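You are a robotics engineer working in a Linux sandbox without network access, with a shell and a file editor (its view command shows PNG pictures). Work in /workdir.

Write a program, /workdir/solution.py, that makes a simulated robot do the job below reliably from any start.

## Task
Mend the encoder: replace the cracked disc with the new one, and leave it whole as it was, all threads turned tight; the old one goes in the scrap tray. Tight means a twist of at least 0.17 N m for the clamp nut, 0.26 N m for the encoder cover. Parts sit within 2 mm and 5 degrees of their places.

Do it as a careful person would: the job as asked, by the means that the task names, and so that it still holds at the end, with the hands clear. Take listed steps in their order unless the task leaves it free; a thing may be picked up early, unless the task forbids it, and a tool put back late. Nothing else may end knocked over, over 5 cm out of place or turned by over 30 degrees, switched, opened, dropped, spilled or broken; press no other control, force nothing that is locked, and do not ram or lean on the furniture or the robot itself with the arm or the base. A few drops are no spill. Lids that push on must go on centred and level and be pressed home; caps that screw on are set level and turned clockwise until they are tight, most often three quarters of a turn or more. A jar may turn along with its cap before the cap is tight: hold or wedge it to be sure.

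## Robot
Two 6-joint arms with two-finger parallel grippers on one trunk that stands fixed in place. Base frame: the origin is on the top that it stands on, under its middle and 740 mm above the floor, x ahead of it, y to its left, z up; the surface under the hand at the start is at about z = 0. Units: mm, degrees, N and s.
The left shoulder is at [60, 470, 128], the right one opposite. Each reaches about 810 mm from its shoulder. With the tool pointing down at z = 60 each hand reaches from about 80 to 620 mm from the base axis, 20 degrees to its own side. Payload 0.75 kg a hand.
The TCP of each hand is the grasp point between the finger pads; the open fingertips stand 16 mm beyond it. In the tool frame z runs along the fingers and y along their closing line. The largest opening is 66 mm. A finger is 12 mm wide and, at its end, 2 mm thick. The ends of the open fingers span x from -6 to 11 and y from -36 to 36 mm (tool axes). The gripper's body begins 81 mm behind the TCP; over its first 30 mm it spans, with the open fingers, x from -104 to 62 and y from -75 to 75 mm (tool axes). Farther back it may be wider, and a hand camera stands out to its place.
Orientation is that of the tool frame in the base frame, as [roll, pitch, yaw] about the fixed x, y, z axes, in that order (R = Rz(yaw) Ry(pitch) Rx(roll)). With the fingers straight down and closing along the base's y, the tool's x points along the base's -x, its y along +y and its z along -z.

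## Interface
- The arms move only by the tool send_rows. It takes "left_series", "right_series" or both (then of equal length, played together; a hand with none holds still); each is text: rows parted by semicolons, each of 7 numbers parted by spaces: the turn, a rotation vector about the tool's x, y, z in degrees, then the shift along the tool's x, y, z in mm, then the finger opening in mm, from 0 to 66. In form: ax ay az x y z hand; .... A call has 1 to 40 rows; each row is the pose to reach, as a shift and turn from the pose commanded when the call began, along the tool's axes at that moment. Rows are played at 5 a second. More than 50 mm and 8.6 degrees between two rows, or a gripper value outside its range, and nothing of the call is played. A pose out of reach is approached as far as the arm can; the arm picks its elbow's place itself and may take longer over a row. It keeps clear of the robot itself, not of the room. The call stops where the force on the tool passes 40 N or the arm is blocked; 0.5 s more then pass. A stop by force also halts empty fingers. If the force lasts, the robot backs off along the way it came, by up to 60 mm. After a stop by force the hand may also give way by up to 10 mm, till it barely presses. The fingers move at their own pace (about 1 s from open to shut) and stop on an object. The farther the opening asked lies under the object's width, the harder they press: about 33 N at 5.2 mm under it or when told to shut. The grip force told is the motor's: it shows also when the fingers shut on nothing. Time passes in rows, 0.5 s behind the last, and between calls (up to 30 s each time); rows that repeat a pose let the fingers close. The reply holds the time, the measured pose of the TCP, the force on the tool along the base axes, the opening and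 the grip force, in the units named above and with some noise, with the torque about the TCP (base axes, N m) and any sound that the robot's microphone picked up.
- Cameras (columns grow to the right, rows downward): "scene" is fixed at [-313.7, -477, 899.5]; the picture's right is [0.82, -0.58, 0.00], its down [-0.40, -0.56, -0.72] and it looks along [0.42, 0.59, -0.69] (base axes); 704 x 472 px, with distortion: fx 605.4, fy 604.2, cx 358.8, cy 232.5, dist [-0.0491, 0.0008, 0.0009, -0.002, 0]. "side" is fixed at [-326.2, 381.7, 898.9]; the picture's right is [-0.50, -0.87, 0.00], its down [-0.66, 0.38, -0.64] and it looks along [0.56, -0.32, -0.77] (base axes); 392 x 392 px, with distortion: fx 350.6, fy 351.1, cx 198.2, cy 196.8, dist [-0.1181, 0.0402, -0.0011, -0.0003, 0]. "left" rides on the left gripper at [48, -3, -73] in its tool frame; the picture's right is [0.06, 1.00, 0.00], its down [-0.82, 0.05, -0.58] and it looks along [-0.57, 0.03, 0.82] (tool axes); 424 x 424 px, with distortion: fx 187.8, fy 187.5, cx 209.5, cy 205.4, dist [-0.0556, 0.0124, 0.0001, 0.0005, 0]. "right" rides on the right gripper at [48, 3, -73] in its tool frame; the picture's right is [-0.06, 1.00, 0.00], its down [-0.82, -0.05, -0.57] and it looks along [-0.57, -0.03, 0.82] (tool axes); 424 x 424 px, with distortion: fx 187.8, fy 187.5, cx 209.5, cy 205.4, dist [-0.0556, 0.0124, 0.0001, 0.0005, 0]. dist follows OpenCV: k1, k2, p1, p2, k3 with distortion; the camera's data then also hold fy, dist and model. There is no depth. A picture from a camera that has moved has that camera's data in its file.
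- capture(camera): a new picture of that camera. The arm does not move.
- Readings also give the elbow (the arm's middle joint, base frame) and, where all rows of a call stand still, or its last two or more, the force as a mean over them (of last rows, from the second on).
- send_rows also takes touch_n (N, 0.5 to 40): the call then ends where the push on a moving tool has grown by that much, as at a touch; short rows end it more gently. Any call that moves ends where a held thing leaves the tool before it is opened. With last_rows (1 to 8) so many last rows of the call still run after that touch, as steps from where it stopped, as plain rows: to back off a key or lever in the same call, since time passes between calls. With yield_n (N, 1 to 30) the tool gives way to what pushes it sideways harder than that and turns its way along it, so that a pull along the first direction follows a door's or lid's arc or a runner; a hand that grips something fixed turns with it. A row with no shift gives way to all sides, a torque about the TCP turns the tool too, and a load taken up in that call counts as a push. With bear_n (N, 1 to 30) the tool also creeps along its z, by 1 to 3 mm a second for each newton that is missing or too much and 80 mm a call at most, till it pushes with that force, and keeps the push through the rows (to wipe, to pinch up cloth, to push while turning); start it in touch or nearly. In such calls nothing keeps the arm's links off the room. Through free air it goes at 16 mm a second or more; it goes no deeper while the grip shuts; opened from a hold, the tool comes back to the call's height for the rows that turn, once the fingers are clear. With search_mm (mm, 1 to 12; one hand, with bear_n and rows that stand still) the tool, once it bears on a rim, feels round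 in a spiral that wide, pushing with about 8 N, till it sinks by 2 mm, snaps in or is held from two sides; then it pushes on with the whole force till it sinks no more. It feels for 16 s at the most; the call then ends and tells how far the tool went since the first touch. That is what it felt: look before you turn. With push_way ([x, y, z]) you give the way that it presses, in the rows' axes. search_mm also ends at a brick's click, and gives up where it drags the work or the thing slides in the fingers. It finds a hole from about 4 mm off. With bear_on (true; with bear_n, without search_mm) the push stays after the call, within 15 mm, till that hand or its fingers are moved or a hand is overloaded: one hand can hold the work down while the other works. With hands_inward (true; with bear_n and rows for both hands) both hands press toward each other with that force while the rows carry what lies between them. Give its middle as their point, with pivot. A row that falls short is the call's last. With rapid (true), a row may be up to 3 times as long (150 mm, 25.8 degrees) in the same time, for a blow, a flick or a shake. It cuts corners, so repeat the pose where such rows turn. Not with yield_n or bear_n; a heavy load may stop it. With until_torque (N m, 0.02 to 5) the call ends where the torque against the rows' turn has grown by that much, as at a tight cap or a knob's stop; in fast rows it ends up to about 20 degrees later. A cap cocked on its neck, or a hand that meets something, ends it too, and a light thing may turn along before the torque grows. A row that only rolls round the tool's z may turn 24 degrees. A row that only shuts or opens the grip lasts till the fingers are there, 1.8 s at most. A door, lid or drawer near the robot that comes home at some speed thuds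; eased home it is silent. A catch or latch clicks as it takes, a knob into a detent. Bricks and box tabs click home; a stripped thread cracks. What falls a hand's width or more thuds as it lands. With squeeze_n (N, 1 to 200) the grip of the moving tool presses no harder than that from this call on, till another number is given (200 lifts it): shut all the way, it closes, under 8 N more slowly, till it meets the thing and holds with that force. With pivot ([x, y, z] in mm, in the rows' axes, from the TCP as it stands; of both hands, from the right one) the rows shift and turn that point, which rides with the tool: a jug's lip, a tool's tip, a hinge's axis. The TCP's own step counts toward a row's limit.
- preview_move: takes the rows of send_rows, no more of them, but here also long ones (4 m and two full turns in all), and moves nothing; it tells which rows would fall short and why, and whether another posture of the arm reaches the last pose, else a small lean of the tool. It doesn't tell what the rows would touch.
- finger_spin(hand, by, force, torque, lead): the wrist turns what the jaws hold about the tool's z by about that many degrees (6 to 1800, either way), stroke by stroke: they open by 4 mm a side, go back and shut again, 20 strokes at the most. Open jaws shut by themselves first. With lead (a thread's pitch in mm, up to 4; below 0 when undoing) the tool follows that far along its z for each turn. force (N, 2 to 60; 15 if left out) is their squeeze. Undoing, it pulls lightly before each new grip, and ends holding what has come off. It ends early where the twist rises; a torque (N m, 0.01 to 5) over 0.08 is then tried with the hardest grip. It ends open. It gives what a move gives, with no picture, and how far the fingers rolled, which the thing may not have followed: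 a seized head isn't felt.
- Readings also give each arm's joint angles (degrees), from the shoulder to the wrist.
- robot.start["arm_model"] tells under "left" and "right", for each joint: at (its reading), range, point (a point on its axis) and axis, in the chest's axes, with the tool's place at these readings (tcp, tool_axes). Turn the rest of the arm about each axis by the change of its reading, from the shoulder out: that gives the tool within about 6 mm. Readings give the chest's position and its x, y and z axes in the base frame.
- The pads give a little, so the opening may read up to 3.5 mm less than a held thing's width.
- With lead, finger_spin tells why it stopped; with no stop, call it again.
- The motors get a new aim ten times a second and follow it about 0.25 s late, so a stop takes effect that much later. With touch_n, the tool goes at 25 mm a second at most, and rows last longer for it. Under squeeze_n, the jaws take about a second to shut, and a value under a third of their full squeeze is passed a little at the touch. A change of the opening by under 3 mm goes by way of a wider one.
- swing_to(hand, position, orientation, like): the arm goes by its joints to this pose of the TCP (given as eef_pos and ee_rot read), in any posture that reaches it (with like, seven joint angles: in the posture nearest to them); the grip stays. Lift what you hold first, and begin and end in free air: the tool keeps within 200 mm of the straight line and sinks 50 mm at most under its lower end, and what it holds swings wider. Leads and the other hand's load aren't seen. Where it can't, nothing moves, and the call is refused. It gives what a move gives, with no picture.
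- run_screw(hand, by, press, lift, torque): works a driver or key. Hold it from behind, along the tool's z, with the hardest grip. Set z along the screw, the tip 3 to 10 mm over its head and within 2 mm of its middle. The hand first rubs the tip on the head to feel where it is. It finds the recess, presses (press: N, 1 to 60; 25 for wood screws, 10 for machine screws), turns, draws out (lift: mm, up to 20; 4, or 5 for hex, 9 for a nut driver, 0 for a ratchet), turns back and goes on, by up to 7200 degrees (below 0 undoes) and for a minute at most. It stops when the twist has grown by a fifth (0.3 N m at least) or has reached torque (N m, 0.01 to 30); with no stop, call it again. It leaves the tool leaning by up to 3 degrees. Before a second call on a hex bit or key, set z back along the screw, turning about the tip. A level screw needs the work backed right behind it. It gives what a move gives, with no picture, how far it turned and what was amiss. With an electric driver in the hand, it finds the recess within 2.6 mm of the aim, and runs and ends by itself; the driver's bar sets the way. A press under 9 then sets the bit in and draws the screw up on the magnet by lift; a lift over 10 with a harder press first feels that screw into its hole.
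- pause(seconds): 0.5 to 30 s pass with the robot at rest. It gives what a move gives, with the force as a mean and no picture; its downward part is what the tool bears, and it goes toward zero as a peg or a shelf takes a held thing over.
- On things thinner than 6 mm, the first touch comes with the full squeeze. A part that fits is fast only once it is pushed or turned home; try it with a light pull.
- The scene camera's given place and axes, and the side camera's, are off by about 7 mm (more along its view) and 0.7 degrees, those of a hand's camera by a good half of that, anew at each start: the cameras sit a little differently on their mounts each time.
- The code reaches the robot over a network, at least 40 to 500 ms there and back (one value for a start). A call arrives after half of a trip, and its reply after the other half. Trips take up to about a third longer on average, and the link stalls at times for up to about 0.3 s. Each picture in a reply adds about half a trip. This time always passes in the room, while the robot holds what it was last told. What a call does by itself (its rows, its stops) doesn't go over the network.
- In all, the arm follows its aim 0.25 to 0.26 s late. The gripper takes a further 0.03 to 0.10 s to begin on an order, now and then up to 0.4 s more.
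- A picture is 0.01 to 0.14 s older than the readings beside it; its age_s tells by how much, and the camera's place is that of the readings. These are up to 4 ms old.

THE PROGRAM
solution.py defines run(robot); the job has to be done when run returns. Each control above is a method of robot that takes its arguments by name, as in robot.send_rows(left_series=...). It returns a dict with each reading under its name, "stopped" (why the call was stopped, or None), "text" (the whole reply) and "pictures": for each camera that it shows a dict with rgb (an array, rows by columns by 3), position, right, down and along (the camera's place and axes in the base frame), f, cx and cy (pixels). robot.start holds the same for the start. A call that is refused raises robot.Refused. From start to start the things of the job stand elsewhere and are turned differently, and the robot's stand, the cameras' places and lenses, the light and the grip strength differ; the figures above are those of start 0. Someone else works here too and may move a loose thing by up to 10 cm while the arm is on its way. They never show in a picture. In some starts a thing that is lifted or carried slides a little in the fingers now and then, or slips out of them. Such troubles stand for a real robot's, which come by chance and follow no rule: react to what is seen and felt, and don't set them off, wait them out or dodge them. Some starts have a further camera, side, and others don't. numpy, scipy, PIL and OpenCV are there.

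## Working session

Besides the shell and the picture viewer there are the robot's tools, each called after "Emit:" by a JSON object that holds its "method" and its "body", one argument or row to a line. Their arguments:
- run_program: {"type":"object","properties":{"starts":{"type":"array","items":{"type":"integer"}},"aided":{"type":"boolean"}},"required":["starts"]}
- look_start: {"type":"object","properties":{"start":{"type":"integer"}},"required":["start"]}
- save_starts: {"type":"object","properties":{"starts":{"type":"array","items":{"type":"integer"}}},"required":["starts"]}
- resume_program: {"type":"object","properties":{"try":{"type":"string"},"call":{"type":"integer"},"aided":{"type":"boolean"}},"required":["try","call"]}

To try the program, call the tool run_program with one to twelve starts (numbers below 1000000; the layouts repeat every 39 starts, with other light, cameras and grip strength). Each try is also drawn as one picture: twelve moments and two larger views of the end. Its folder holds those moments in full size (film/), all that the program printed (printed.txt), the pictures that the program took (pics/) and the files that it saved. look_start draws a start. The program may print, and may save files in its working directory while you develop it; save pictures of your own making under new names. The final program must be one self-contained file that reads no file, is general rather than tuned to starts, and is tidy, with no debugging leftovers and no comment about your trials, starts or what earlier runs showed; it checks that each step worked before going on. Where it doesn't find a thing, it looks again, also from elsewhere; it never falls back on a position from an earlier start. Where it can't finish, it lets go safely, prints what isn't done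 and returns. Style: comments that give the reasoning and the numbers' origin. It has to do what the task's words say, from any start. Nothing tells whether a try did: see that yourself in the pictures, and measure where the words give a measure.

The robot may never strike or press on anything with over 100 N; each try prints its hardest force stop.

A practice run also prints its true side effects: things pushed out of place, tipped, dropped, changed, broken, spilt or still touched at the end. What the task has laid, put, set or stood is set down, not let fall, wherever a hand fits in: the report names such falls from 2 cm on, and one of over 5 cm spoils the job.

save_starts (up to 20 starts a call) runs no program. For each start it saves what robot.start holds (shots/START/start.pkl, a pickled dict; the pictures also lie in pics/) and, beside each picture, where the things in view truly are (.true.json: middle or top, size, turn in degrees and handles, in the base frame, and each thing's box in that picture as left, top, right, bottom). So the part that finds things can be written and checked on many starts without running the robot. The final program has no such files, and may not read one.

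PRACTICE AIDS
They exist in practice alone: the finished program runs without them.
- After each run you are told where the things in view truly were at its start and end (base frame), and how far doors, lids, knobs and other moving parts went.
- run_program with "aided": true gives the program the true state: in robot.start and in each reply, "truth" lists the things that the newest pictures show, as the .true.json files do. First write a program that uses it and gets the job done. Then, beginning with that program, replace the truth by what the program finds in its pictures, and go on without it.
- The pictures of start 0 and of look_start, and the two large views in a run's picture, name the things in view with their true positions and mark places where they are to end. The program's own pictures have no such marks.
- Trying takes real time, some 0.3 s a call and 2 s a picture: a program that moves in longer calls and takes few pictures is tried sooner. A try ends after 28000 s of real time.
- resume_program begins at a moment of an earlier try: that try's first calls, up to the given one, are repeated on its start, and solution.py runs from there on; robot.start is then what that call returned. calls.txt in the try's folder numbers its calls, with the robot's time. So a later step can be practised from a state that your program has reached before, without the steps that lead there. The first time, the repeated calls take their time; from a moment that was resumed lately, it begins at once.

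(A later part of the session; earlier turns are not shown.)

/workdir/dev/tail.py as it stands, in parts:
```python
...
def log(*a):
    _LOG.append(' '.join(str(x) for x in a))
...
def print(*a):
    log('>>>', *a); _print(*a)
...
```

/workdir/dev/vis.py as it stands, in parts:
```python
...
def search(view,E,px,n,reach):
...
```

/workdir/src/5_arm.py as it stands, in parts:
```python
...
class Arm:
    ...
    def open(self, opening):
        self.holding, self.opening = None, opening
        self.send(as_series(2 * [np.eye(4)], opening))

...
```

Emit:
{"method": "run_program", "body": {
  "starts": [17,19,20,21,22,23,24,25,26,27,28,29],
  "aided": true
}}

```text
start 17: the program ran to its end; ended at 694 s after 413 calls; force stops 0; side effects: none; picture: runs/028_start17/film.png
truly, at the start (base frame, mm): new disc middle [52.0, 277.0, 8.0], turned 129.0 degrees; encoder cover middle [75.0, 140.0, 82.0], turned -90.0 degrees; encoder scrap top [115.0, -90.0, 4.0], turned -90.0 degrees; leaflet middle [359.0, 238.0, 133.0], turned -91.0 degrees; leaflet middle [374.0, -680.0, 133.0], turned -90.0 degrees; card tray left back ear middle [134.0, -558.0, 2.0], turned to 0.0 degrees (shut 90.0, open 0.0); card tray left outer wall middle [45.0, -552.0, 2.0], turned to 0.0 degrees (shut 90.0, open 0.0); card tray back wall middle [136.0, -680.0, 2.0], turned to 0.0 degrees (shut 90.0, open 0.0); red impeller middle [220.0, -770.0, 23.0], turned -90.0 degrees
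truly, at the end (base frame, mm): new disc middle [75.0, 140.0, 76.0], turned 132.0 degrees; encoder cover middle [75.0, 140.0, 82.0], turned 14.0 degrees; cracked disc middle [115.0, -78.0, 12.0], turned -87.0 degrees; encoder scrap top [115.0, -90.0, 4.0], turned -90.0 degrees; leaflet middle [359.0, 238.0, 133.0], turned -91.0 degrees; leaflet middle [374.0, -680.0, 133.0], turned -90.0 degrees; disc carrier middle [-31.0, 269.0, 11.0], turned -92.0 degrees; card tray left back ear middle [134.0, -558.0, 2.0], turned to 0.0 degrees (shut 90.0, open 0.0); card tray left outer wall middle [45.0, -552.0, 2.0], turned to 0.0 degrees (shut 90.0, open 0.0); card tray back wall middle [136.0, -680.0, 2.0], turned to 0.0 degrees (shut 90.0, open 0.0); red impeller middle [220.0, -770.0, 23.0], turned -90.0 degrees
truly, parts that move: card tray left back ear turns from 90 (shut) to 0 (open) degrees: 0 at the start, 0 to 0 on the way, 0 at the end; card tray left outer wall turns from 90 (shut) to 0 (open) degrees: 0 at the start, 0 to 0 on the way, 0 at the end; card tray back wall turns from 90 (shut) to 0 (open) degrees: 0 at the start, 0 to 0 on the way, 0 at the end
The clamp nut is turned to 0.26 N m.
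Mishap: the cover has slid in the fingers.
The cover is turned to 0.44 N m.
Done.
calls 413 pics 91 time 693.8 cpu 26

start 19: the program ran to its end; ended at 611 s after 369 calls; force stops 0; side effects: none; picture: runs/028_start19/film.png
truly, at the start (base frame, mm): new disc middle [137.0, 314.0, 12.0], turned 123.0 degrees; encoder cover middle [175.0, 190.0, 82.0], turned -90.0 degrees; encoder scrap top [215.0, -40.0, 4.0], turned -90.0 degrees; card tray left back ear middle [234.0, -508.0, 2.0], turned to 0.0 degrees (shut 90.0, open 0.0); leaflet middle [474.0, -630.0, 133.0], turned -90.0 degrees; leaflet middle [434.0, 109.0, 133.0], turned -87.0 degrees; card tray left wall top middle [145.0, -470.0, 2.0], turned to 0.0 degrees (shut 90.0, open 0.0); card tray left outer wall middle [145.0, -502.0, 2.0], turned to 0.0 degrees (shut 90.0, open 0.0); card tray left inner wall middle [145.0, -438.0, 2.0], turned to 0.0 degrees (shut 90.0, open 0.0); card tray back wall middle [236.0, -630.0, 2.0], turned to 0.0 degrees (shut 90.0, open 0.0); disc carrier middle [78.0, 338.0, 11.0], turned -102.0 degrees; card tray middle [145.0, -630.0, 2.0], turned -90.0 degrees; red impeller middle [320.0, -720.0, 23.0], turned -90.0 degrees; card tray right back ear middle [234.0, -752.0, 2.0], turned to 0.0 degrees (shut 90.0, open 0.0); card tray front wall middle [54.0, -630.0, 2.0], turned to 0.0 degrees (shut 90.0, open 0.0); blue impeller middle [50.0, -270.0, 23.0], turned -79.0 degrees
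truly, at the end (base frame, mm): new disc middle [175.0, 190.0, 76.0], turned 77.0 degrees; encoder cover middle [175.0, 190.0, 82.0], turned 33.0 degrees; cracked disc middle [215.0, -32.0, 12.0], turned -95.0 degrees; encoder scrap top [215.0, -40.0, 4.0], turned -90.0 degrees; disc carrier middle [78.0, 338.0, 11.0], turned -102.0 degrees; card tray left back ear middle [234.0, -508.0, 2.0], turned to 0.0 degrees (shut 90.0, open 0.0); leaflet middle [474.0, -630.0, 133.0], turned -90.0 degrees; card tray left wall top middle [145.0, -470.0, 2.0], turned to 0.0 degrees (shut 90.0, open 0.0); card tray left outer wall middle [145.0, -502.0, 2.0], turned to 0.0 degrees (shut 90.0, open 0.0); card tray left inner wall middle [145.0, -438.0, 2.0], turned to 0.0 degrees (shut 90.0, open 0.0); card tray back wall middle [236.0, -630.0, 2.0], turned to 0.0 degrees (shut 90.0, open 0.0); card tray middle [145.0, -630.0, 2.0], turned -90.0 degrees; red impeller middle [320.0, -720.0, 23.0], turned -90.0 degrees; leaflet middle [434.0, 109.0, 133.0], turned -87.0 degrees; card tray right back ear middle [234.0, -752.0, 2.0], turned to 0.0 degrees (shut 90.0, open 0.0); card tray front wall middle [54.0, -630.0, 2.0], turned to 0.0 degrees (shut 90.0, open 0.0)
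truly, parts that move: card tray left back ear turns from 90 (shut) to 0 (open) degrees: 0 at the start, 0 to 0 on the way, 0 at the end; card tray left wall top turns from 90 (shut) to 0 (open) degrees: 0 at the start, 0 to 0 on the way, 0 at the end; card tray left outer wall turns from 90 (shut) to 0 (open) degrees: 0 at the start, 0 to 0 on the way, 0 at the end; card tray left inner wall turns from 90 (shut) to 0 (open) degrees: 0 at the start, 0 to 0 on the way, 0 at the end; card tray back wall turns from 90 (shut) to 0 (open) degrees: 0 at the start, 0 to 0 on the way, 0 at the end; card tray right back ear turns from 90 (shut) to 0 (open) degrees: 0 at the start, 0 to 0 on the way, 0 at the end; card tray front wall turns from 90 (shut) to 0 (open) degrees: 0 at the start, 0 to 0 on the way, 0 at the end
The clamp nut is turned to 0.26 N m.
The cover is turned to 0.45 N m.
Done.
calls 369 pics 77 time 610.8 cpu 20

start 20: the program ran to its end; ended at 676 s after 417 calls; force stops 0; side effects: none; picture: runs/028_start20/film.png
truly, at the start (base frame, mm): new disc middle [149.0, 53.0, 12.0], turned 88.0 degrees; encoder cover middle [175.0, 140.0, 82.0], turned -90.0 degrees; encoder scrap top [215.0, -90.0, 4.0], turned -90.0 degrees; leaflet middle [451.0, 191.0, 133.0], turned -81.0 degrees; card tray left back ear middle [234.0, -558.0, 2.0], turned to 0.0 degrees (shut 90.0, open 0.0); card tray left inner wall middle [145.0, -488.0, 2.0], turned to 0.0 degrees (shut 90.0, open 0.0); leaflet middle [474.0, -680.0, 133.0], turned -90.0 degrees; card tray left wall top middle [145.0, -520.0, 2.0], turned to 0.0 degrees (shut 90.0, open 0.0); card tray left outer wall middle [145.0, -552.0, 2.0], turned to 0.0 degrees (shut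 90.0, open 0.0); disc carrier middle [145.0, 340.0, 11.0], turned -90.0 degrees; card tray back wall middle [236.0, -680.0, 2.0], turned to 0.0 degrees (shut 90.0, open 0.0); card tray middle [145.0, -680.0, 2.0], turned -90.0 degrees; blue impeller middle [50.0, -320.0, 23.0], turned -79.0 degrees; red impeller middle [320.0, -770.0, 23.0], turned -90.0 degrees
truly, at the end (base frame, mm): new disc middle [175.0, 140.0, 76.0], turned -3.0 degrees; encoder cover middle [175.0, 140.0, 82.0], turned 27.0 degrees; cracked disc middle [217.0, -77.0, 12.0], turned -90.0 degrees; encoder scrap top [215.0, -90.0, 4.0], turned -90.0 degrees; disc carrier middle [145.0, 340.0, 11.0], turned -90.0 degrees; card tray left back ear middle [234.0, -558.0, 2.0], turned to 0.0 degrees (shut 90.0, open 0.0); card tray left inner wall middle [145.0, -488.0, 2.0], turned to 0.0 degrees (shut 90.0, open 0.0); leaflet middle [474.0, -680.0, 133.0], turned -90.0 degrees; card tray left wall top middle [145.0, -520.0, 2.0], turned to 0.0 degrees (shut 90.0, open 0.0); leaflet middle [451.0, 191.0, 133.0], turned -81.0 degrees; card tray left outer wall middle [145.0, -552.0, 2.0], turned to 0.0 degrees (shut 90.0, open 0.0); card tray back wall middle [236.0, -680.0, 2.0], turned to 0.0 degrees (shut 90.0, open 0.0); card tray middle [145.0, -680.0, 2.0], turned -90.0 degrees; blue impeller middle [50.0, -320.0, 23.0], turned -79.0 degrees; red impeller middle [320.0, -770.0, 23.0], turned -90.0 degrees
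truly, parts that move: card tray left back ear turns from 90 (shut) to 0 (open) degrees: 0 at the start, 0 to 0 on the way, 0 at the end; card tray left inner wall turns from 90 (shut) to 0 (open) degrees: 0 at the start, 0 to 0 on the way, 0 at the end; card tray left wall top turns from 90 (shut) to 0 (open) degrees: 0 at the start, 0 to 0 on the way, 0 at the end; card tray left outer wall turns from 90 (shut) to 0 (open) degrees: 0 at the start, 0 to 0 on the way, 0 at the end; card tray back wall turns from 90 (shut) to 0 (open) degrees: 0 at the start, 0 to 0 on the way, 0 at the end
Mishap: the new disc is no longer where it was.
The clamp nut is turned to 0.27 N m.
The cover is turned to 0.43 N m.
Done.
calls 417 pics 87 time 676.0 cpu 26

start 21: the program ran to its end; ended at 641 s after 384 calls; force stops 0; side effects: none; picture: runs/028_start21/film.png
truly, at the start (base frame, mm): new disc middle [239.0, 373.0, 8.0], turned 170.0 degrees; encoder cover middle [175.0, 140.0, 82.0], turned -90.0 degrees; encoder scrap top [215.0, -90.0, 4.0], turned -90.0 degrees; card tray left back ear middle [234.0, -558.0, 2.0], turned to 0.0 degrees (shut 90.0, open 0.0); leaflet middle [447.0, 158.0, 133.0], turned -81.0 degrees; card tray left inner wall middle [145.0, -488.0, 2.0], turned to 0.0 degrees (shut 90.0, open 0.0); leaflet middle [474.0, -680.0, 133.0], turned -90.0 degrees; card tray left wall top middle [145.0, -520.0, 2.0], turned to 0.0 degrees (shut 90.0, open 0.0); card tray left outer wall middle [145.0, -552.0, 2.0], turned to 0.0 degrees (shut 90.0, open 0.0); disc carrier middle [145.0, 340.0, 11.0], turned -90.0 degrees; card tray back wall middle [236.0, -680.0, 2.0], turned to 0.0 degrees (shut 90.0, open 0.0); card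 tray middle [145.0, -680.0, 2.0], turned -90.0 degrees; card tray left front ear middle [56.0, -558.0, 2.0], turned to 0.0 degrees (shut 90.0, open 0.0); blue impeller middle [50.0, -320.0, 23.0], turned -79.0 degrees; red impeller middle [320.0, -770.0, 23.0], turned -90.0 degrees
truly, at the end (base frame, mm): new disc middle [175.0, 140.0, 76.0], turned 125.0 degrees; encoder cover middle [175.0, 140.0, 82.0], turned 24.0 degrees; cracked disc middle [220.0, -75.0, 12.0], turned -96.0 degrees; encoder scrap top [215.0, -90.0, 4.0], turned -90.0 degrees; disc carrier middle [145.0, 340.0, 11.0], turned -90.0 degrees; card tray left back ear middle [234.0, -558.0, 2.0], turned to 0.0 degrees (shut 90.0, open 0.0); leaflet middle [474.0, -680.0, 133.0], turned -90.0 degrees; card tray left inner wall middle [145.0, -488.0, 2.0], turned to 0.0 degrees (shut 90.0, open 0.0); card tray left wall top middle [145.0, -520.0, 2.0], turned to 0.0 degrees (shut 90.0, open 0.0); card tray left outer wall middle [145.0, -552.0, 2.0], turned to 0.0 degrees (shut 90.0, open 0.0); leaflet middle [447.0, 158.0, 133.0], turned -81.0 degrees; card tray back wall middle [236.0, -680.0, 2.0], turned to 0.0 degrees (shut 90.0, open 0.0); card tray middle [145.0, -680.0, 2.0], turned -90.0 degrees; card tray left front ear middle [56.0, -558.0, 2.0], turned to 0.0 degrees (shut 90.0, open 0.0); blue impeller middle [50.0, -320.0, 23.0], turned -79.0 degrees; red impeller middle [320.0, -770.0, 23.0], turned -90.0 degrees
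truly, parts that move: card tray left back ear turns from 90 (shut) to 0 (open) degrees: 0 at the start, 0 to 0 on the way, 0 at the end; card tray left inner wall turns from 90 (shut) to 0 (open) degrees: 0 at the start, 0 to 0 on the way, 0 at the end; card tray left wall top turns from 90 (shut) to 0 (open) degrees: 0 at the start, 0 to 0 on the way, 0 at the end; card tray left outer wall turns from 90 (shut) to 0 (open) degrees: 0 at the start, 0 to 0 on the way, 0 at the end; card tray back wall turns from 90 (shut) to 0 (open) degrees: 0 at the start, 0 to 0 on the way, 0 at the end; card tray left front ear turns from 90 (shut) to 0 (open) degrees: 0 at the start, 0 to 0 on the way, 0 at the end
The clamp nut is turned to 0.26 N m.
The cover is turned to 0.51 N m.
Done.
calls 384 pics 82 time 640.6 cpu 21

start 22: the program ran to its end; ended at 685 s after 372 calls; force stops 0; side effects: none; picture: runs/028_start22/film.png
truly, at the start (base frame, mm): new disc middle [4.0, 218.0, 12.0], turned -111.0 degrees; encoder cover middle [175.0, 140.0, 82.0], turned -90.0 degrees; encoder scrap top [215.0, -90.0, 4.0], turned -90.0 degrees; card tray left back ear middle [234.0, -558.0, 2.0], turned to 0.0 degrees (shut 90.0, open 0.0); card tray left inner wall middle [145.0, -488.0, 2.0], turned to 0.0 degrees (shut 90.0, open 0.0); leaflet middle [474.0, -680.0, 133.0], turned -90.0 degrees; card tray left wall top middle [145.0, -520.0, 2.0], turned to 0.0 degrees (shut 90.0, open 0.0); card tray left outer wall middle [145.0, -552.0, 2.0], turned to 0.0 degrees (shut 90.0, open 0.0); card tray back wall middle [236.0, -680.0, 2.0], turned to 0.0 degrees (shut 90.0, open 0.0); card tray middle [145.0, -680.0, 2.0], turned -90.0 degrees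; blue impeller middle [50.0, -320.0, 23.0], turned -79.0 degrees; red impeller middle [320.0, -770.0, 23.0], turned -90.0 degrees; leaflet middle [408.0, 95.0, 133.0], turned -83.0 degrees
truly, at the end (base frame, mm): new disc middle [175.0, 140.0, 76.0], turned -60.0 degrees; encoder cover middle [175.0, 140.0, 82.0], turned 29.0 degrees; cracked disc middle [213.0, -74.0, 12.0], turned -93.0 degrees; encoder scrap top [215.0, -90.0, 4.0], turned -90.0 degrees; disc carrier middle [27.0, 279.0, 11.0], turned -120.0 degrees; card tray left back ear middle [234.0, -558.0, 2.0], turned to 0.0 degrees (shut 90.0, open 0.0); card tray left inner wall middle [145.0, -488.0, 2.0], turned to 0.0 degrees (shut 90.0, open 0.0); leaflet middle [474.0, -680.0, 133.0], turned -90.0 degrees; card tray left wall top middle [145.0, -520.0, 2.0], turned to 0.0 degrees (shut 90.0, open 0.0); card tray left outer wall middle [145.0, -552.0, 2.0], turned to 0.0 degrees (shut 90.0, open 0.0); card tray back wall middle [236.0, -680.0, 2.0], turned to 0.0 degrees (shut 90.0, open 0.0); leaflet middle [408.0, 95.0, 133.0], turned -83.0 degrees; card tray middle [145.0, -680.0, 2.0], turned -90.0 degrees; blue impeller middle [50.0, -320.0, 23.0], turned -79.0 degrees; red impeller middle [320.0, -770.0, 23.0], turned -90.0 degrees
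truly, parts that move: card tray left back ear turns from 90 (shut) to 0 (open) degrees: 0 at the start, 0 to 0 on the way, 0 at the end; card tray left inner wall turns from 90 (shut) to 0 (open) degrees: 0 at the start, 0 to 0 on the way, 0 at the end; card tray left wall top turns from 90 (shut) to 0 (open) degrees: 0 at the start, 0 to 0 on the way, 0 at the end; card tray left outer wall turns from 90 (shut) to 0 (open) degrees: 0 at the start, 0 to 0 on the way, 0 at the end; card tray back wall turns from 90 (shut) to 0 (open) degrees: 0 at the start, 0 to 0 on the way, 0 at the end
The clamp nut is turned to 0.26 N m.
The cover is turned to 0.40 N m.
Done.
calls 372 pics 79 time 684.9 cpu 21

start 23: the program ran to its end; ended at 661 s after 368 calls; force stops 0; side effects: none; picture: runs/028_start23/film.png
truly, at the start (base frame, mm): new disc middle [217.0, 354.0, 8.0], turned 1.0 degrees; encoder cover middle [175.0, 140.0, 82.0], turned -90.0 degrees; encoder scrap top [215.0, -90.0, 4.0], turned -90.0 degrees; card tray left back ear middle [234.0, -558.0, 2.0], turned to 0.0 degrees (shut 90.0, open 0.0); card tray left inner wall middle [145.0, -488.0, 2.0], turned to 0.0 degrees (shut 90.0, open 0.0); leaflet middle [407.0, 101.0, 133.0], turned -84.0 degrees; leaflet middle [474.0, -680.0, 133.0], turned -90.0 degrees; card tray left wall top middle [145.0, -520.0, 2.0], turned to 0.0 degrees (shut 90.0, open 0.0); card tray left outer wall middle [145.0, -552.0, 2.0], turned to 0.0 degrees (shut 90.0, open 0.0); disc carrier middle [145.0, 340.0, 11.0], turned -90.0 degrees; card tray back wall middle [236.0, -680.0, 2.0], turned to 0.0 degrees (shut 90.0, open 0.0); card tray middle [145.0, -680.0, 2.0], turned -90.0 degrees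; blue impeller middle [50.0, -320.0, 23.0], turned -79.0 degrees; red impeller middle [320.0, -770.0, 23.0], turned -90.0 degrees
truly, at the end (base frame, mm): new disc middle [175.0, 140.0, 76.0], turned -35.0 degrees; encoder cover middle [175.0, 140.0, 82.0], turned 22.0 degrees; cracked disc middle [214.0, -74.0, 12.0], turned -93.0 degrees; encoder scrap top [215.0, -90.0, 4.0], turned -90.0 degrees; disc carrier middle [145.0, 340.0, 11.0], turned -90.0 degrees; card tray left back ear middle [234.0, -558.0, 2.0], turned to 0.0 degrees (shut 90.0, open 0.0); card tray left inner wall middle [145.0, -488.0, 2.0], turned to 0.0 degrees (shut 90.0, open 0.0); leaflet middle [474.0, -680.0, 133.0], turned -90.0 degrees; card tray left wall top middle [145.0, -520.0, 2.0], turned to 0.0 degrees (shut 90.0, open 0.0); card tray left outer wall middle [145.0, -552.0, 2.0], turned to 0.0 degrees (shut 90.0, open 0.0); card tray back wall middle [236.0, -680.0, 2.0], turned to 0.0 degrees (shut 90.0, open 0.0); leaflet middle [407.0, 101.0, 133.0], turned -84.0 degrees; card tray middle [145.0, -680.0, 2.0], turned -90.0 degrees; blue impeller middle [50.0, -320.0, 23.0], turned -79.0 degrees; red impeller middle [320.0, -770.0, 23.0], turned -90.0 degrees
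truly, parts that move: card tray left back ear turns from 90 (shut) to 0 (open) degrees: 0 at the start, 0 to 0 on the way, 0 at the end; card tray left inner wall turns from 90 (shut) to 0 (open) degrees: 0 at the start, 0 to 0 on the way, 0 at the end; card tray left wall top turns from 90 (shut) to 0 (open) degrees: 0 at the start, 0 to 0 on the way, 0 at the end; card tray left outer wall turns from 90 (shut) to 0 (open) degrees: 0 at the start, 0 to 0 on the way, 0 at the end; card tray back wall turns from 90 (shut) to 0 (open) degrees: 0 at the start, 0 to 0 on the way, 0 at the end
The clamp nut is turned to 0.26 N m.
The cover is turned to 0.50 N m.
Done.
calls 368 pics 78 time 661.0 cpu 20

start 24: the program ran to its end; ended at 656 s after 399 calls; force stops 0; side effects: none; picture: runs/028_start24/film.png
truly, at the start (base frame, mm): new disc middle [54.0, 242.0, 8.0], turned -157.0 degrees; encoder cover middle [175.0, 140.0, 82.0], turned -90.0 degrees; encoder scrap top [215.0, -90.0, 4.0], turned -90.0 degrees; card tray left back ear middle [234.0, -558.0, 2.0], turned to 0.0 degrees (shut 90.0, open 0.0); card tray left inner wall middle [145.0, -488.0, 2.0], turned to 0.0 degrees (shut 90.0, open 0.0); leaflet middle [474.0, -680.0, 133.0], turned -90.0 degrees; card tray left wall top middle [145.0, -520.0, 2.0], turned to 0.0 degrees (shut 90.0, open 0.0); card tray left outer wall middle [145.0, -552.0, 2.0], turned to 0.0 degrees (shut 90.0, open 0.0); card tray back wall middle [236.0, -680.0, 2.0], turned to 0.0 degrees (shut 90.0, open 0.0); disc carrier middle [145.0, 340.0, 11.0], turned -90.0 degrees; card tray middle [145.0, -680.0, 2.0], turned -90.0 degrees; red impeller middle [320.0, -770.0, 23.0], turned -90.0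 degrees; leaflet middle [446.0, 131.0, 133.0], turned -86.0 degrees
truly, at the end (base frame, mm): new disc middle [175.0, 140.0, 76.0], turned -135.0 degrees; encoder cover middle [175.0, 140.0, 82.0], turned 29.0 degrees; cracked disc middle [213.0, -76.0, 12.0], turned -92.0 degrees; encoder scrap top [215.0, -90.0, 4.0], turned -90.0 degrees; disc carrier middle [145.0, 340.0, 11.0], turned -90.0 degrees; card tray left back ear middle [234.0, -558.0, 2.0], turned to 0.0 degrees (shut 90.0, open 0.0); card tray left inner wall middle [145.0, -488.0, 2.0], turned to 0.0 degrees (shut 90.0, open 0.0); leaflet middle [474.0, -680.0, 133.0], turned -90.0 degrees; card tray left wall top middle [145.0, -520.0, 2.0], turned to 0.0 degrees (shut 90.0, open 0.0); card tray left outer wall middle [145.0, -552.0, 2.0], turned to 0.0 degrees (shut 90.0, open 0.0); card tray back wall middle [236.0, -680.0, 2.0], turned to 0.0 degrees (shut 90.0, open 0.0); leaflet middle [446.0, 131.0, 133.0], turned -86.0 degrees; card tray middle [145.0, -680.0, 2.0], turned -90.0 degrees; red impeller middle [320.0, -770.0, 23.0], turned -90.0 degrees
truly, parts that move: card tray left back ear turns from 90 (shut) to 0 (open) degrees: 0 at the start, 0 to 0 on the way, 0 at the end; card tray left inner wall turns from 90 (shut) to 0 (open) degrees: 0 at the start, 0 to 0 on the way, 0 at the end; card tray left wall top turns from 90 (shut) to 0 (open) degrees: 0 at the start, 0 to 0 on the way, 0 at the end; card tray left outer wall turns from 90 (shut) to 0 (open) degrees: 0 at the start, 0 to 0 on the way, 0 at the end; card tray back wall turns from 90 (shut) to 0 (open) degrees: 0 at the start, 0 to 0 on the way, 0 at the end
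The clamp nut is turned to 0.27 N m.
The cover is turned to 0.42 N m.
Done.
calls 399 pics 81 time 655.6 cpu 21

start 25: the program ran to its end; ended at 596 s after 369 calls; force stops 0; side effects: none; picture: runs/028_start25/film.png
truly, at the start (base frame, mm): new disc middle [211.0, 259.0, 8.0], turned 69.0 degrees; encoder cover middle [175.0, 140.0, 82.0], turned -90.0 degrees; encoder scrap top [215.0, -90.0, 4.0], turned -90.0 degrees; card tray left back ear middle [234.0, -558.0, 2.0], turned to 0.0 degrees (shut 90.0, open 0.0); leaflet middle [474.0, -680.0, 133.0], turned -90.0 degrees; card tray left inner wall middle [145.0, -488.0, 2.0], turned to 0.0 degrees (shut 90.0, open 0.0); card tray left wall top middle [145.0, -520.0, 2.0], turned to 0.0 degrees (shut 90.0, open 0.0); disc carrier middle [137.0, 292.0, 11.0], turned -60.0 degrees; card tray left outer wall middle [145.0, -552.0, 2.0], turned to 0.0 degrees (shut 90.0, open 0.0); card tray back wall middle [236.0, -680.0, 2.0], turned to 0.0 degrees (shut 90.0, open 0.0); card tray middle [145.0, -680.0, 2.0], turned -90.0 degrees; blue impeller middle [50.0, -320.0, 23.0], turned -79.0 degrees; red impeller middle [320.0, -770.0, 23.0], turned -90.0 degrees
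truly, at the end (base frame, mm): new disc middle [175.0, 140.0, 76.0], turned 51.0 degrees; encoder cover middle [175.0, 140.0, 82.0], turned 28.0 degrees; cracked disc middle [214.0, -73.0, 12.0], turned -91.0 degrees; encoder scrap top [215.0, -90.0, 4.0], turned -90.0 degrees; disc carrier middle [137.0, 292.0, 11.0], turned -60.0 degrees; card tray left back ear middle [234.0, -558.0, 2.0], turned to 0.0 degrees (shut 90.0, open 0.0); leaflet middle [474.0, -680.0, 133.0], turned -90.0 degrees; card tray left inner wall middle [145.0, -488.0, 2.0], turned to 0.0 degrees (shut 90.0, open 0.0); card tray left wall top middle [145.0, -520.0, 2.0], turned to 0.0 degrees (shut 90.0, open 0.0); card tray left outer wall middle [145.0, -552.0, 2.0], turned to 0.0 degrees (shut 90.0, open 0.0); card tray back wall middle [236.0, -680.0, 2.0], turned to 0.0 degrees (shut 90.0, open 0.0); card tray middle [145.0, -680.0, 2.0], turned -90.0 degrees; blue impeller middle [50.0, -320.0, 23.0], turned -79.0 degrees; red impeller middle [320.0, -770.0, 23.0], turned -90.0 degrees
truly, parts that move: card tray left back ear turns from 90 (shut) to 0 (open) degrees: 0 at the start, 0 to 0 on the way, 0 at the end; card tray left inner wall turns from 90 (shut) to 0 (open) degrees: 0 at the start, 0 to 0 on the way, 0 at the end; card tray left wall top turns from 90 (shut) to 0 (open) degrees: 0 at the start, 0 to 0 on the way, 0 at the end; card tray left outer wall turns from 90 (shut) to 0 (open) degrees: 0 at the start, 0 to 0 on the way, 0 at the end; card tray back wall turns from 90 (shut) to 0 (open) degrees: 0 at the start, 0 to 0 on the way, 0 at the end
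The clamp nut is turned to 0.27 N m.
The cover is turned to 0.45 N m.
Done.
calls 369 pics 78 time 596.1 cpu 21

start 26: the program ran to its end; ended at 630 s after 387 calls; force stops 0; side effects: none; picture: runs/028_start26/film.png
truly, at the start (base frame, mm): new disc middle [71.0, 300.0, 8.0], turned -180.0 degrees; encoder cover middle [175.0, 140.0, 82.0], turned -90.0 degrees; encoder scrap top [215.0, -90.0, 4.0], turned -90.0 degrees; disc carrier middle [145.0, 340.0, 11.0], turned -90.0 degrees; card tray left back ear middle [234.0, -558.0, 2.0], turned to 0.0 degrees (shut 90.0, open 0.0); card tray left inner wall middle [145.0, -488.0, 2.0], turned to 0.0 degrees (shut 90.0, open 0.0); leaflet middle [474.0, -680.0, 133.0], turned -90.0 degrees; card tray left wall top middle [145.0, -520.0, 2.0], turned to 0.0 degrees (shut 90.0, open 0.0); card tray left outer wall middle [145.0, -552.0, 2.0], turned to 0.0 degrees (shut 90.0, open 0.0); card tray back wall middle [236.0, -680.0, 2.0], turned to 0.0 degrees (shut 90.0, open 0.0); card tray middle [145.0, -680.0, 2.0], turned -90.0 degrees; blue impeller middle [50.0, -320.0, 23.0], turned -79.0 degrees; red impeller middle [320.0, -770.0, 23.0], turned -90.0 degrees; blue plug middle [80.0, 708.0, 7.0], turned 1.0 degrees
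truly, at the end (base frame, mm): new disc middle [175.0, 140.0, 76.0], turned -166.0 degrees; encoder cover middle [175.0, 140.0, 82.0], turned -1.0 degrees; cracked disc middle [215.0, -73.0, 12.0], turned -92.0 degrees; encoder scrap top [215.0, -90.0, 4.0], turned -90.0 degrees; disc carrier middle [145.0, 340.0, 11.0], turned -90.0 degrees; card tray left back ear middle [234.0, -558.0, 2.0], turned to 0.0 degrees (shut 90.0, open 0.0); card tray left inner wall middle [145.0, -488.0, 2.0], turned to 0.0 degrees (shut 90.0, open 0.0); leaflet middle [474.0, -680.0, 133.0], turned -90.0 degrees; card tray left wall top middle [145.0, -520.0, 2.0], turned to 0.0 degrees (shut 90.0, open 0.0); card tray left outer wall middle [145.0, -552.0, 2.0], turned to 0.0 degrees (shut 90.0, open 0.0); card tray back wall middle [236.0, -680.0, 2.0], turned to 0.0 degrees (shut 90.0, open 0.0); card tray middle [145.0, -680.0, 2.0], turned -90.0 degrees; blue impeller middle [50.0, -320.0, 23.0], turned -79.0 degrees; leaflet middle [403.0, 38.0, 133.0], turned -86.0 degrees; red impeller middle [320.0, -770.0, 23.0], turned -90.0 degrees
truly, parts that move: card tray left back ear turns from 90 (shut) to 0 (open) degrees: 0 at the start, 0 to 0 on the way, 0 at the end; card tray left inner wall turns from 90 (shut) to 0 (open) degrees: 0 at the start, 0 to 0 on the way, 0 at the end; card tray left wall top turns from 90 (shut) to 0 (open) degrees: 0 at the start, 0 to 0 on the way, 0 at the end; card tray left outer wall turns from 90 (shut) to 0 (open) degrees: 0 at the start, 0 to 0 on the way, 0 at the end; card tray back wall turns from 90 (shut) to 0 (open) degrees: 0 at the start, 0 to 0 on the way, 0 at the end
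The clamp nut is turned to 0.26 N m.
Mishap: the cover is no longer where it was.
The cover is turned to 0.40 N m.
Done.
calls 387 pics 80 time 630.3 cpu 21

start 27: the program ran to its end; ended at 642 s after 395 calls; force stops 0; side effects: none; picture: runs/028_start27/film.png
truly, at the start (base frame, mm): new disc middle [178.0, 253.0, 8.0], turned -159.0 degrees; encoder cover middle [125.0, 140.0, 82.0], turned -90.0 degrees; encoder scrap top [165.0, -90.0, 4.0], turned -90.0 degrees; leaflet middle [424.0, -680.0, 133.0], turned -90.0 degrees; card tray left back ear middle [184.0, -558.0, 2.0], turned to 0.0 degrees (shut 90.0, open 0.0); card tray left outer wall middle [95.0, -552.0, 2.0], turned to 0.0 degrees (shut 90.0, open 0.0); card tray back wall middle [186.0, -680.0, 2.0], turned to 0.0 degrees (shut 90.0, open 0.0); disc carrier middle [95.0, 340.0, 11.0], turned -90.0 degrees; red impeller middle [270.0, -770.0, 23.0], turned -90.0 degrees; card tray middle [95.0, -680.0, 2.0], turned -90.0 degrees; card tray left front ear middle [6.0, -558.0, 2.0], turned to 0.0 degrees (shut 90.0, open 0.0)
truly, at the end (base frame, mm): new disc middle [125.0, 140.0, 76.0], turned -178.0 degrees; encoder cover middle [125.0, 140.0, 82.0], turned 30.0 degrees; cracked disc middle [164.0, -84.0, 12.0], turned -90.0 degrees; encoder scrap top [165.0, -90.0, 4.0], turned -90.0 degrees; disc carrier middle [95.0, 340.0, 11.0], turned -90.0 degrees; leaflet middle [424.0, -680.0, 133.0], turned -90.0 degrees; card tray left back ear middle [184.0, -558.0, 2.0], turned to 0.0 degrees (shut 90.0, open 0.0); leaflet middle [354.0, 74.0, 133.0], turned -90.0 degrees; card tray left outer wall middle [95.0, -552.0, 2.0], turned to 0.0 degrees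 (shut 90.0, open 0.0); card tray back wall middle [186.0, -680.0, 2.0], turned to 0.0 degrees (shut 90.0, open 0.0); red impeller middle [270.0, -770.0, 23.0], turned -90.0 degrees; card tray middle [95.0, -680.0, 2.0], turned -90.0 degrees; card tray left front ear middle [6.0, -558.0, 2.0], turned to 0.0 degrees (shut 90.0, open 0.0)
truly, parts that move: card tray left back ear turns from 90 (shut) to 0 (open) degrees: 0 at the start, 0 to 0 on the way, 0 at the end; card tray left outer wall turns from 90 (shut) to 0 (open) degrees: 0 at the start, 0 to 0 on the way, 0 at the end; card tray back wall turns from 90 (shut) to 0 (open) degrees: 0 at the start, 0 to 0 on the way, 0 at the end; card tray left front ear turns from 90 (shut) to 0 (open) degrees: 0 at the start, 0 to 0 on the way, 0 at the end
The clamp nut is turned to 0.28 N m.
The cover is turned to 0.50 N m.
Done.
calls 395 pics 84 time 641.7 cpu 24

start 28: the program ran to its end; ended at 615 s after 387 calls; force stops 0; side effects: none; picture: runs/028_start28/film.png
truly, at the start (base frame, mm): new disc middle [145.0, 46.0, 8.0], turned -30.0 degrees; encoder cover middle [175.0, 140.0, 82.0], turned -90.0 degrees; encoder scrap top [215.0, -90.0, 4.0], turned -90.0 degrees; leaflet middle [429.0, 151.0, 133.0], turned -78.0 degrees; card tray left back ear middle [234.0, -558.0, 2.0], turned to 0.0 degrees (shut 90.0, open 0.0); card tray left inner wall middle [145.0, -488.0, 2.0], turned to 0.0 degrees (shut 90.0, open 0.0); leaflet middle [474.0, -680.0, 133.0], turned -90.0 degrees; card tray left wall top middle [145.0, -520.0, 2.0], turned to 0.0 degrees (shut 90.0, open 0.0); disc carrier middle [145.0, 340.0, 11.0], turned -90.0 degrees; card tray left outer wall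 middle [145.0, -552.0, 2.0], turned to 0.0 degrees (shut 90.0, open 0.0); card tray back wall middle [236.0, -680.0, 2.0], turned to 0.0 degrees (shut 90.0, open 0.0); card tray middle [145.0, -680.0, 2.0], turned -90.0 degrees; blue impeller middle [50.0, -320.0, 23.0], turned -79.0 degrees; red impeller middle [320.0, -770.0, 23.0], turned -90.0 degrees
truly, at the end (base frame, mm): new disc middle [175.0, 140.0, 76.0], turned -24.0 degrees; encoder cover middle [175.0, 140.0, 82.0], turned 22.0 degrees; cracked disc middle [216.0, -74.0, 12.0], turned -93.0 degrees; encoder scrap top [215.0, -90.0, 4.0], turned -90.0 degrees; disc carrier middle [145.0, 340.0, 11.0], turned -90.0 degrees; card tray left back ear middle [234.0, -558.0, 2.0], turned to 0.0 degrees (shut 90.0, open 0.0); card tray left inner wall middle [145.0, -488.0, 2.0], turned to 0.0 degrees (shut 90.0, open 0.0); leaflet middle [474.0, -680.0, 133.0], turned -90.0 degrees; card tray left wall top middle [145.0, -520.0, 2.0], turned to 0.0 degrees (shut 90.0, open 0.0); card tray left outer wall middle [145.0, -552.0, 2.0], turned to 0.0 degrees (shut 90.0, open 0.0); leaflet middle [429.0, 151.0, 133.0], turned -78.0 degrees; card tray back wall middle [236.0, -680.0, 2.0], turned to 0.0 degrees (shut 90.0, open 0.0); card tray middle [145.0, -680.0, 2.0], turned -90.0 degrees; blue impeller middle [50.0, -320.0, 23.0], turned -79.0 degrees; red impeller middle [320.0, -770.0, 23.0], turned -90.0 degrees
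truly, parts that move: card tray left back ear turns from 90 (shut) to 0 (open) degrees: 0 at the start, 0 to 0 on the way, 0 at the end; card tray left inner wall turns from 90 (shut) to 0 (open) degrees: 0 at the start, 0 to 0 on the way, 0 at the end; card tray left wall top turns from 90 (shut) to 0 (open) degrees: 0 at the start, 0 to 0 on the way, 0 at the end; card tray left outer wall turns from 90 (shut) to 0 (open) degrees: 0 at the start, 0 to 0 on the way, 0 at the end; card tray back wall turns from 90 (shut) to 0 (open) degrees: 0 at the start, 0 to 0 on the way, 0 at the end
The clamp nut is turned to 0.28 N m.
The cover is turned to 0.47 N m.
Done.
calls 387 pics 79 time 614.9 cpu 21

start 29: the program ran to its end; ended at 684 s after 382 calls; force stops 0; side effects: none; picture: runs/028_start29/film.png
truly, at the start (base frame, mm): new disc middle [11.0, 138.0, 8.0], turned 29.0 degrees; encoder cover middle [175.0, 140.0, 82.0], turned -90.0 degrees; encoder scrap top [215.0, -90.0, 4.0], turned -90.0 degrees; leaflet middle [434.0, 275.0, 133.0], turned -84.0 degrees; card tray left back ear middle [234.0, -558.0, 2.0], turned to 0.0 degrees (shut 90.0, open 0.0); card tray left inner wall middle [145.0, -488.0, 2.0], turned to 0.0 degrees (shut 90.0, open 0.0); card tray left wall top middle [145.0, -520.0, 2.0], turned to 0.0 degrees (shut 90.0, open 0.0); leaflet middle [474.0, -680.0, 133.0], turned -90.0 degrees; card tray left outer wall middle [145.0, -552.0, 2.0], turned to 0.0 degrees (shut 90.0, open 0.0); card tray back wall middle [236.0, -680.0, 2.0], turned to 0.0 degrees (shut 90.0, open 0.0); card tray left front ear middle [56.0, -558.0, 2.0], turned to 0.0 degrees (shut 90.0, open 0.0); card tray middle [145.0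, -680.0, 2.0], turned -90.0 degrees; blue impeller middle [50.0, -320.0, 23.0], turned -79.0 degrees; red impeller middle [320.0, -770.0, 23.0], turned -90.0 degrees; blue plug middle [80.0, 708.0, 7.0], turned 1.0 degrees
truly, at the end (base frame, mm): new disc middle [175.0, 140.0, 76.0], turned 15.0 degrees; encoder cover middle [175.0, 140.0, 82.0], turned -38.0 degrees; cracked disc middle [212.0, -72.0, 12.0], turned -93.0 degrees; encoder scrap top [215.0, -90.0, 4.0], turned -90.0 degrees; leaflet middle [434.0, 275.0, 133.0], turned -84.0 degrees; card tray left back ear middle [234.0, -558.0, 2.0], turned to 0.0 degrees (shut 90.0, open 0.0); card tray left inner wall middle [145.0, -488.0, 2.0], turned to 0.0 degrees (shut 90.0, open 0.0); card tray left wall top middle [145.0, -520.0, 2.0], turned to 0.0 degrees (shut 90.0, open 0.0); leaflet middle [474.0, -680.0, 133.0], turned -90.0 degrees; disc carrier middle [21.0, 207.0, 11.0], turned -107.0 degrees; card tray left outer wall middle [145.0, -552.0, 2.0], turned to 0.0 degrees (shut 90.0, open 0.0); card tray back wall middle [236.0, -680.0, 2.0], turned to 0.0 degrees (shut 90.0, open 0.0); card tray left front ear middle [56.0, -558.0, 2.0], turned to 0.0 degrees (shut 90.0, open 0.0); card tray middle [145.0, -680.0, 2.0], turned -90.0 degrees; blue impeller middle [50.0, -320.0, 23.0], turned -79.0 degrees; red impeller middle [320.0, -770.0, 23.0], turned -90.0 degrees
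truly, parts that move: card tray left back ear turns from 90 (shut) to 0 (open) degrees: 0 at the start, 0 to 0 on the way, 0 at the end; card tray left inner wall turns from 90 (shut) to 0 (open) degrees: 0 at the start, 0 to 0 on the way, 0 at the end; card tray left wall top turns from 90 (shut) to 0 (open) degrees: 0 at the start, 0 to 0 on the way, 0 at the end; card tray left outer wall turns from 90 (shut) to 0 (open) degrees: 0 at the start, 0 to 0 on the way, 0 at the end; card tray back wall turns from 90 (shut) to 0 (open) degrees: 0 at the start, 0 to 0 on the way, 0 at the end; card tray left front ear turns from 90 (shut) to 0 (open) degrees: 0 at the start, 0 to 0 on the way, 0 at the end
The clamp nut is turned to 0.26 N m.
The cover is turned to 0.43 N m.
Done.
calls 382 pics 83 time 684.3 cpu 23
```

```bash
cd /workdir && cat > dev/tight.py <<'E'
import sys,re
name=sys.argv[1]; tn={'nut':'clamp nut','cover':'encoder cover'}[name]; pn={'nut':'clamp nut','cover':'cover'}[name]
for r in sys.argv[2:]:
    out=[]; on=False
    for l in open(f'/workdir/runs/{r}/log.txt'):
        if l.startswith('=== screw_home '+pn): on=True
        if not on: continue
        m=re.search(r'(step|close_on|screw_home/roll).* q6 (\S+) .*Mz (\S+) w',l)
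        if m: out.append({'step':'','close_on':'C','screw_home/roll':f'R{m[2]}:'}[m[1]]+m[3]+('!' if 'stopped' in l else ''))
        m=re.search(r'truth '+tn+r' \[.*, (\S+)\].*yaw (\S+)',l)
        if m: out.append(f'[{float(m[2]):.0f}]')
        if 'turned to' in l: out.append(l.strip()[-10:]); break
    s=' '.join(out); print(r,s[-int(__import__('os').environ.get('W',260)):])
E
python dev/tight.py cover 028_start29 028_start26 028_start17 028_start19 028_start21 028_start22; for r in 29 26 19; do grep -m3 -h "unscrew/roll" -B1 runs/028_start$r/log.txt | cut -c1-170; done; for p in nut disc cover; do python dev/puton.py $p 028; done | cut -c1-190
```

```text
028_start29 C0.05 [25] R-150.4:0.13 [24] [25] C-0.05 [86] R-149.1:0.17 C-0.09 [147] R-149.2:0.13 C-0.09 [-29] R-24.9:-0.46! 0.06 0.1 0.07 0.05 C0.06 [-32] 0.52 [-35] 0.52 [-38] 0.48  0.43 N m.
028_start26 C-0.03 [56] R-149.5:0.14 C0.1 [116] R-148.8:0.1 C-0.1 [177] R-149.1:0.1 C0.05 [8] R-25.1:-0.37! 0.09 0.07 0.07 0.04 C0.17 [5] 0.4 [2] 0.48 [-1] 0.49  0.40 N m.
028_start17 C-0.01 [87] R-145.8:0.11 C-0.15 [148] R-146.0:0.11 C-0.08 [-152] R-147.2:0.18 C0.0 [22] R-38.0:-0.44! 0.09 0.07 0.08 0.05 C-0.02 [19] 0.46 [17] 0.51 [14] 0.56  0.44 N m.
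028_start19 C0.05 [94] R-150.7:0.13 [93] C-0.07 [155] R-150.0:0.11 [154] C-0.04 [-145] R-151.0:0.12 [-146] C0.0 [43] R-19.9:-0.42! 0.05 0.02 0.04 0.01 C0.09 [40] 0.46 [37] 0.48 [33] 0.48  0.45 N m.
028_start21 C-0.01 [86] R-149.9:0.07 C0.07 [147] R-149.6:0.14 [146] C0.01 [-153] R-149.2:0.11 C-0.1 [32] R-25.5:-0.5! 0.13 0.04 0.05 0.07 C0.01 [29] 0.55 [25] 0.55 [24] 0.58  0.51 N m.
028_start22 C-0.04 [86] R-150.7:0.17 C-0.09 [147] R-150.7:0.17 C0.1 [-153] R-151.0:0.18 C0.1 [39] R-31.4:-0.33! 0.05 0.02 0.05 0.12 C0.2 [36] 0.41 [33] 0.45 [29] 0.54  0.40 N m.
   truth encoder cover [175.0, 140.0, 83.0] tilt 0 yaw -155.0
c30 t50.7 unscrew/roll/send n15 [0 0 -300.000 0 0 -1.250 0.0]  [178.9, 141.8, 100.7] q6 149.7 F [-1.4, -1.3, 0.5] Mz -0.13 w 47.2 31.8  
--
   truth encoder cover [175.0, 140.0, 85.0] tilt 0 yaw 145.0
c36 t63.7 unscrew/roll/send n15 [0 0 -300.000 0 0 -1.250 0.0]  [178.9, 141.8, 101.6] q6 148.9 F [-0.7, 2.4, -0.4] Mz -0.15 w 47.2 32.9  
--
   truth encoder cover [175.0, 140.0, 86.0] tilt 0 yaw 83.0
c41 t74.5 unscrew/roll/send n15 [0 0 -300.000 0 0 -1.250 0.0]  [178.6, 140.6, 102.9] q6 148.7 F [0.0, 0.2, 0.3] Mz -0.14 w 47.0 32.5  
   truth encoder cover [175.0, 140.0, 83.0] tilt 0 yaw -156.0
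c30 t46.9 unscrew/roll/send n15 [0 0 -300.000 0 0 -1.250 0.0]  [175.4, 137.8, 103.7] q6 149.6 F [2.0, -1.2, 0.3] Mz -0.13 w 47.1 30.9  
--
   truth encoder cover [175.0, 140.0, 85.0] tilt 0 yaw 144.0
c38 t61.0 unscrew/roll/send n15 [0 0 -300.000 0 0 -1.250 0.0]  [175.9, 139.8, 102.7] q6 149.8 F [0.8, -0.8, 3.9] Mz -0.11 w 47.1 32.1  
--
   truth encoder cover [175.0, 140.0, 86.0] tilt 0 yaw 83.0
c44 t72.4 unscrew/roll/send n15 [0 0 -300.000 0 0 -1.250 0.0]  [175.5, 138.2, 105.6] q6 148.7 F [0.6, 3.4, 5.6] Mz -0.12 w 47.1 31.6  
   truth encoder cover [175.0, 190.0, 83.0] tilt 0 yaw -152.0
c29 t46.4 unscrew/roll/send n15 [0 0 -300.000 0 0 -1.250 0.0]  [181.7, 192.0, 105.6] q6 147.0 F [1.4, 1.7, 0.1] Mz -0.12 w 47.0 32.9  
--
   truth encoder cover [175.0, 190.0, 85.0] tilt 0 yaw 147.0
c35 t58.7 unscrew/roll/send n15 [0 0 -300.000 0 0 -1.250 0.0]  [182.1, 194.9, 101.3] q6 146.6 F [0.4, 0.8, 5.6] Mz -0.12 w 47.0 32.8  
--
   truth encoder cover [175.0, 190.0, 86.0] tilt 0 yaw 86.0
c41 t70.2 unscrew/roll/send n15 [0 0 -300.000 0 0 -1.250 0.0]  [181.8, 192.5, 107.7] q6 146.9 F [2.2, 2.0, -0.6] Mz -0.1 w 47.0 32.8  
028_17 hold -1.86 0. 17.86 pre(74,139,113 t0) G!(75,140,101 t0) G!(75,140,101 t0) O(75,140,101 t0) 
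028_19 hold -0.55 -0.02 17.84 pre(175,189,115 t1) G!(175,190,101 t0) G(175,190,101 t0) O(175,190,101 t0) 
028_20 hold -0.43 0. 18.76 pre(175,139,113 t1) G!(174,139,105 t2) G(175,140,101 t0) O(175,140,101 t0) 
028_21 hold 0.45 0.02 18.46 pre(174,140,113 t1) G!(175,140,101 t0) G(175,140,101 t0) O(175,140,101 t0) 
028_22 hold -0.33 0.07 18.62 pre(174,140,112 t1) G!(175,140,101 t0) G(175,140,101 t0) O(175,140,101 t0) 
028_23 hold 0.58 -0.05 18.2 pre(175,139,113 t1) G!(175,140,101 t0) G!(175,140,101 t0) O(175,140,101 t0) 
028_24 hold 0.18 0.04 22.24 pre(176,141,113 t2) G!(175,140,101 t0) G(175,140,101 t0) O(175,140,101 t0) 
028_25 hold 0.97 0.12 18.56 pre(175,140,112 t1) G!(175,140,101 t0) G!(175,140,101 t0) O(175,140,101 t0) 
028_26 hold 1.13 0.02 17.81 pre(175,140,113 t1) G!(175,140,101 t0) G(175,140,101 t0) O(175,140,101 t0) 
028_27 hold -2.26 0.06 19.03 pre(126,140,114 t1) G!(125,140,101 t0) G(125,140,101 t0) O(125,140,101 t0) 
028_28 hold 2.83 0.01 18.97 pre(175,139,114 t0) G!(175,140,101 t0) G!(175,140,101 t0) O(175,140,101 t0) 
028_29 hold 0.22 0.03 17.54 pre(176,140,113 t1) G!(175,140,101 t0) G!(175,140,101 t0) O(175,140,101 t0) 
028_17 hold 3.12 0.07 20.8 pre(76,141,111 t0) G!(75,140,76 t0) G!(75,140,76 t0) O(75,140,76 t0) O(75,140,76 t0) O(75,140,76 t0) 
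028_19 hold 2.37 -0.06 24.62 pre(175,189,110 t1) G!(175,189,103 t0) G!(175,190,100 t0) G!(175,190,89 t1) G!(175,190,76 t1) G!(175,190,76 t1) O(175,190,76 t1) O(175,190,76 t1) O(175,190,76 t1
028_20 hold 4.52 0.14 20.66 pre(175,142,110 t1) G!(175,140,76 t1) G!(175,140,76 t1) O(175,140,76 t1) O(175,140,76 t1) O(175,140,76 t1) 
028_21 hold 4.7 0.12 21.97 pre(174,139,110 t1) G!(175,140,76 t1) G!(175,140,76 t1) O(175,140,76 t1) O(175,140,76 t1) O(175,140,76 t1) 
028_22 hold 4.16 0.15 20.9 pre(174,139,111 t1) G!(175,140,76 t0) G!(175,140,76 t0) O(175,140,76 t0) O(175,140,76 t0) O(175,140,76 t0) 
028_23 hold 1.67 0.1 21.01 pre(175,141,111 t1) G!(175,140,76 t0) G(175,140,76 t0) O(175,140,76 t0) O(175,140,76 t0) O(175,140,76 t0) 
028_24 hold 4.68 0.06 22.33 pre(174,140,110 t0) G!(175,140,76 t1) G(175,140,76 t1) O(175,140,76 t1) O(175,140,76 t1) O(175,140,76 t1) 
028_25 hold 2.64 0.17 20.35 pre(175,140,112 t1) G!(175,140,76 t1) G(175,140,76 t1) O(175,140,76 t1) O(175,140,76 t1) O(175,140,76 t1) 
028_26 hold 3.03 0.11 21.04 pre(175,140,112 t0) G!(175,140,76 t1) G(175,140,76 t1) O(175,140,76 t1) O(175,140,76 t1) O(175,140,76 t1) 
028_27 hold 0.47 0.19 21.32 pre(124,141,111 t1) G!(125,140,76 t0) G(125,140,76 t0) O(125,140,76 t0) O(125,140,76 t0) O(125,140,76 t0) 
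028_28 hold 3.42 0.14 21.72 pre(175,140,110 t0) G!(175,140,89 t0) G(175,140,77 t1) O(175,140,76 t0) O(175,140,76 t0) O(175,140,76 t0) 
028_29 hold 2.03 0.32 19.3 pre(175,140,109 t0) G!(175,140,76 t1) G!(175,140,76 t1) O(175,140,76 t1) O(175,140,76 t1) O(175,140,76 t1) 
028_17 >>> Mishap: the cover has slid
028_17 hold -0.3 -0.36 48.49 pre(76,140,95 t2) G!(75,140,87 t0) G(75,140,87 t0) O(75,140,87 t0) 
028_19 hold -0.7 0.21 49.16 pre(175,190,97 t1) G!(175,190,87 t0) G!(175,190,87 t0) O(175,190,87 t0) 
028_20 hold -1.93 -0.48 47.14 pre(176,140,96 t0) G!(175,140,87 t0) G!(175,140,87 t0) O(175,140,87 t0) 
028_21 hold -0.27 0.05 46.96 pre(174,140,96 t1) G!(175,140,87 t0) G!(175,140,87 t0) O(175,140,87 t0) 
028_22 hold -0.39 0.1 50.67 pre(174,141,96 t2) G!(175,140,87 t0) G(175,140,87 t0) O(175,140,87 t0) 
028_23 hold -1.47 0.24 47.24 pre(176,140,96 t1) G!(175,140,87 t0) G(175,140,87 t0) O(175,140,87 t0) 
028_24 hold 0.35 0.12 49.07 pre(175,141,96 t1) G!(175,140,87 t0) G!(175,140,87 t0) O(175,140,87 t0) 
028_25 hold 0.18 -0.05 48.12 pre(175,140,96 t1) G!(175,140,87 t0) G!(175,140,87 t0) O(175,140,87 t0) 
028_26 hold -0.66 -0.38 48.77 pre(175,141,95 t2) G!(175,140,87 t0) G!(175,140,87 t0) O(175,140,87 t0) 
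028_27 hold -1.54 0.1 48.92 pre(125,141,95 t0) G!(125,140,87 t0) G!(125,140,87 t0) O(125,140,87 t0) 
028_28 hold 1.11 -0.01 47.49 pre(175,140,95 t1) G!(175,140,87 t0) G!(175,140,87 t0) O(175,140,87 t0) 
028_29 hold -0.74 0.25 47.76 pre(176,141,95 t1) G!(175,140,87 t0) G!(175,140,87 t0) O(175,140,87 t0) 
```

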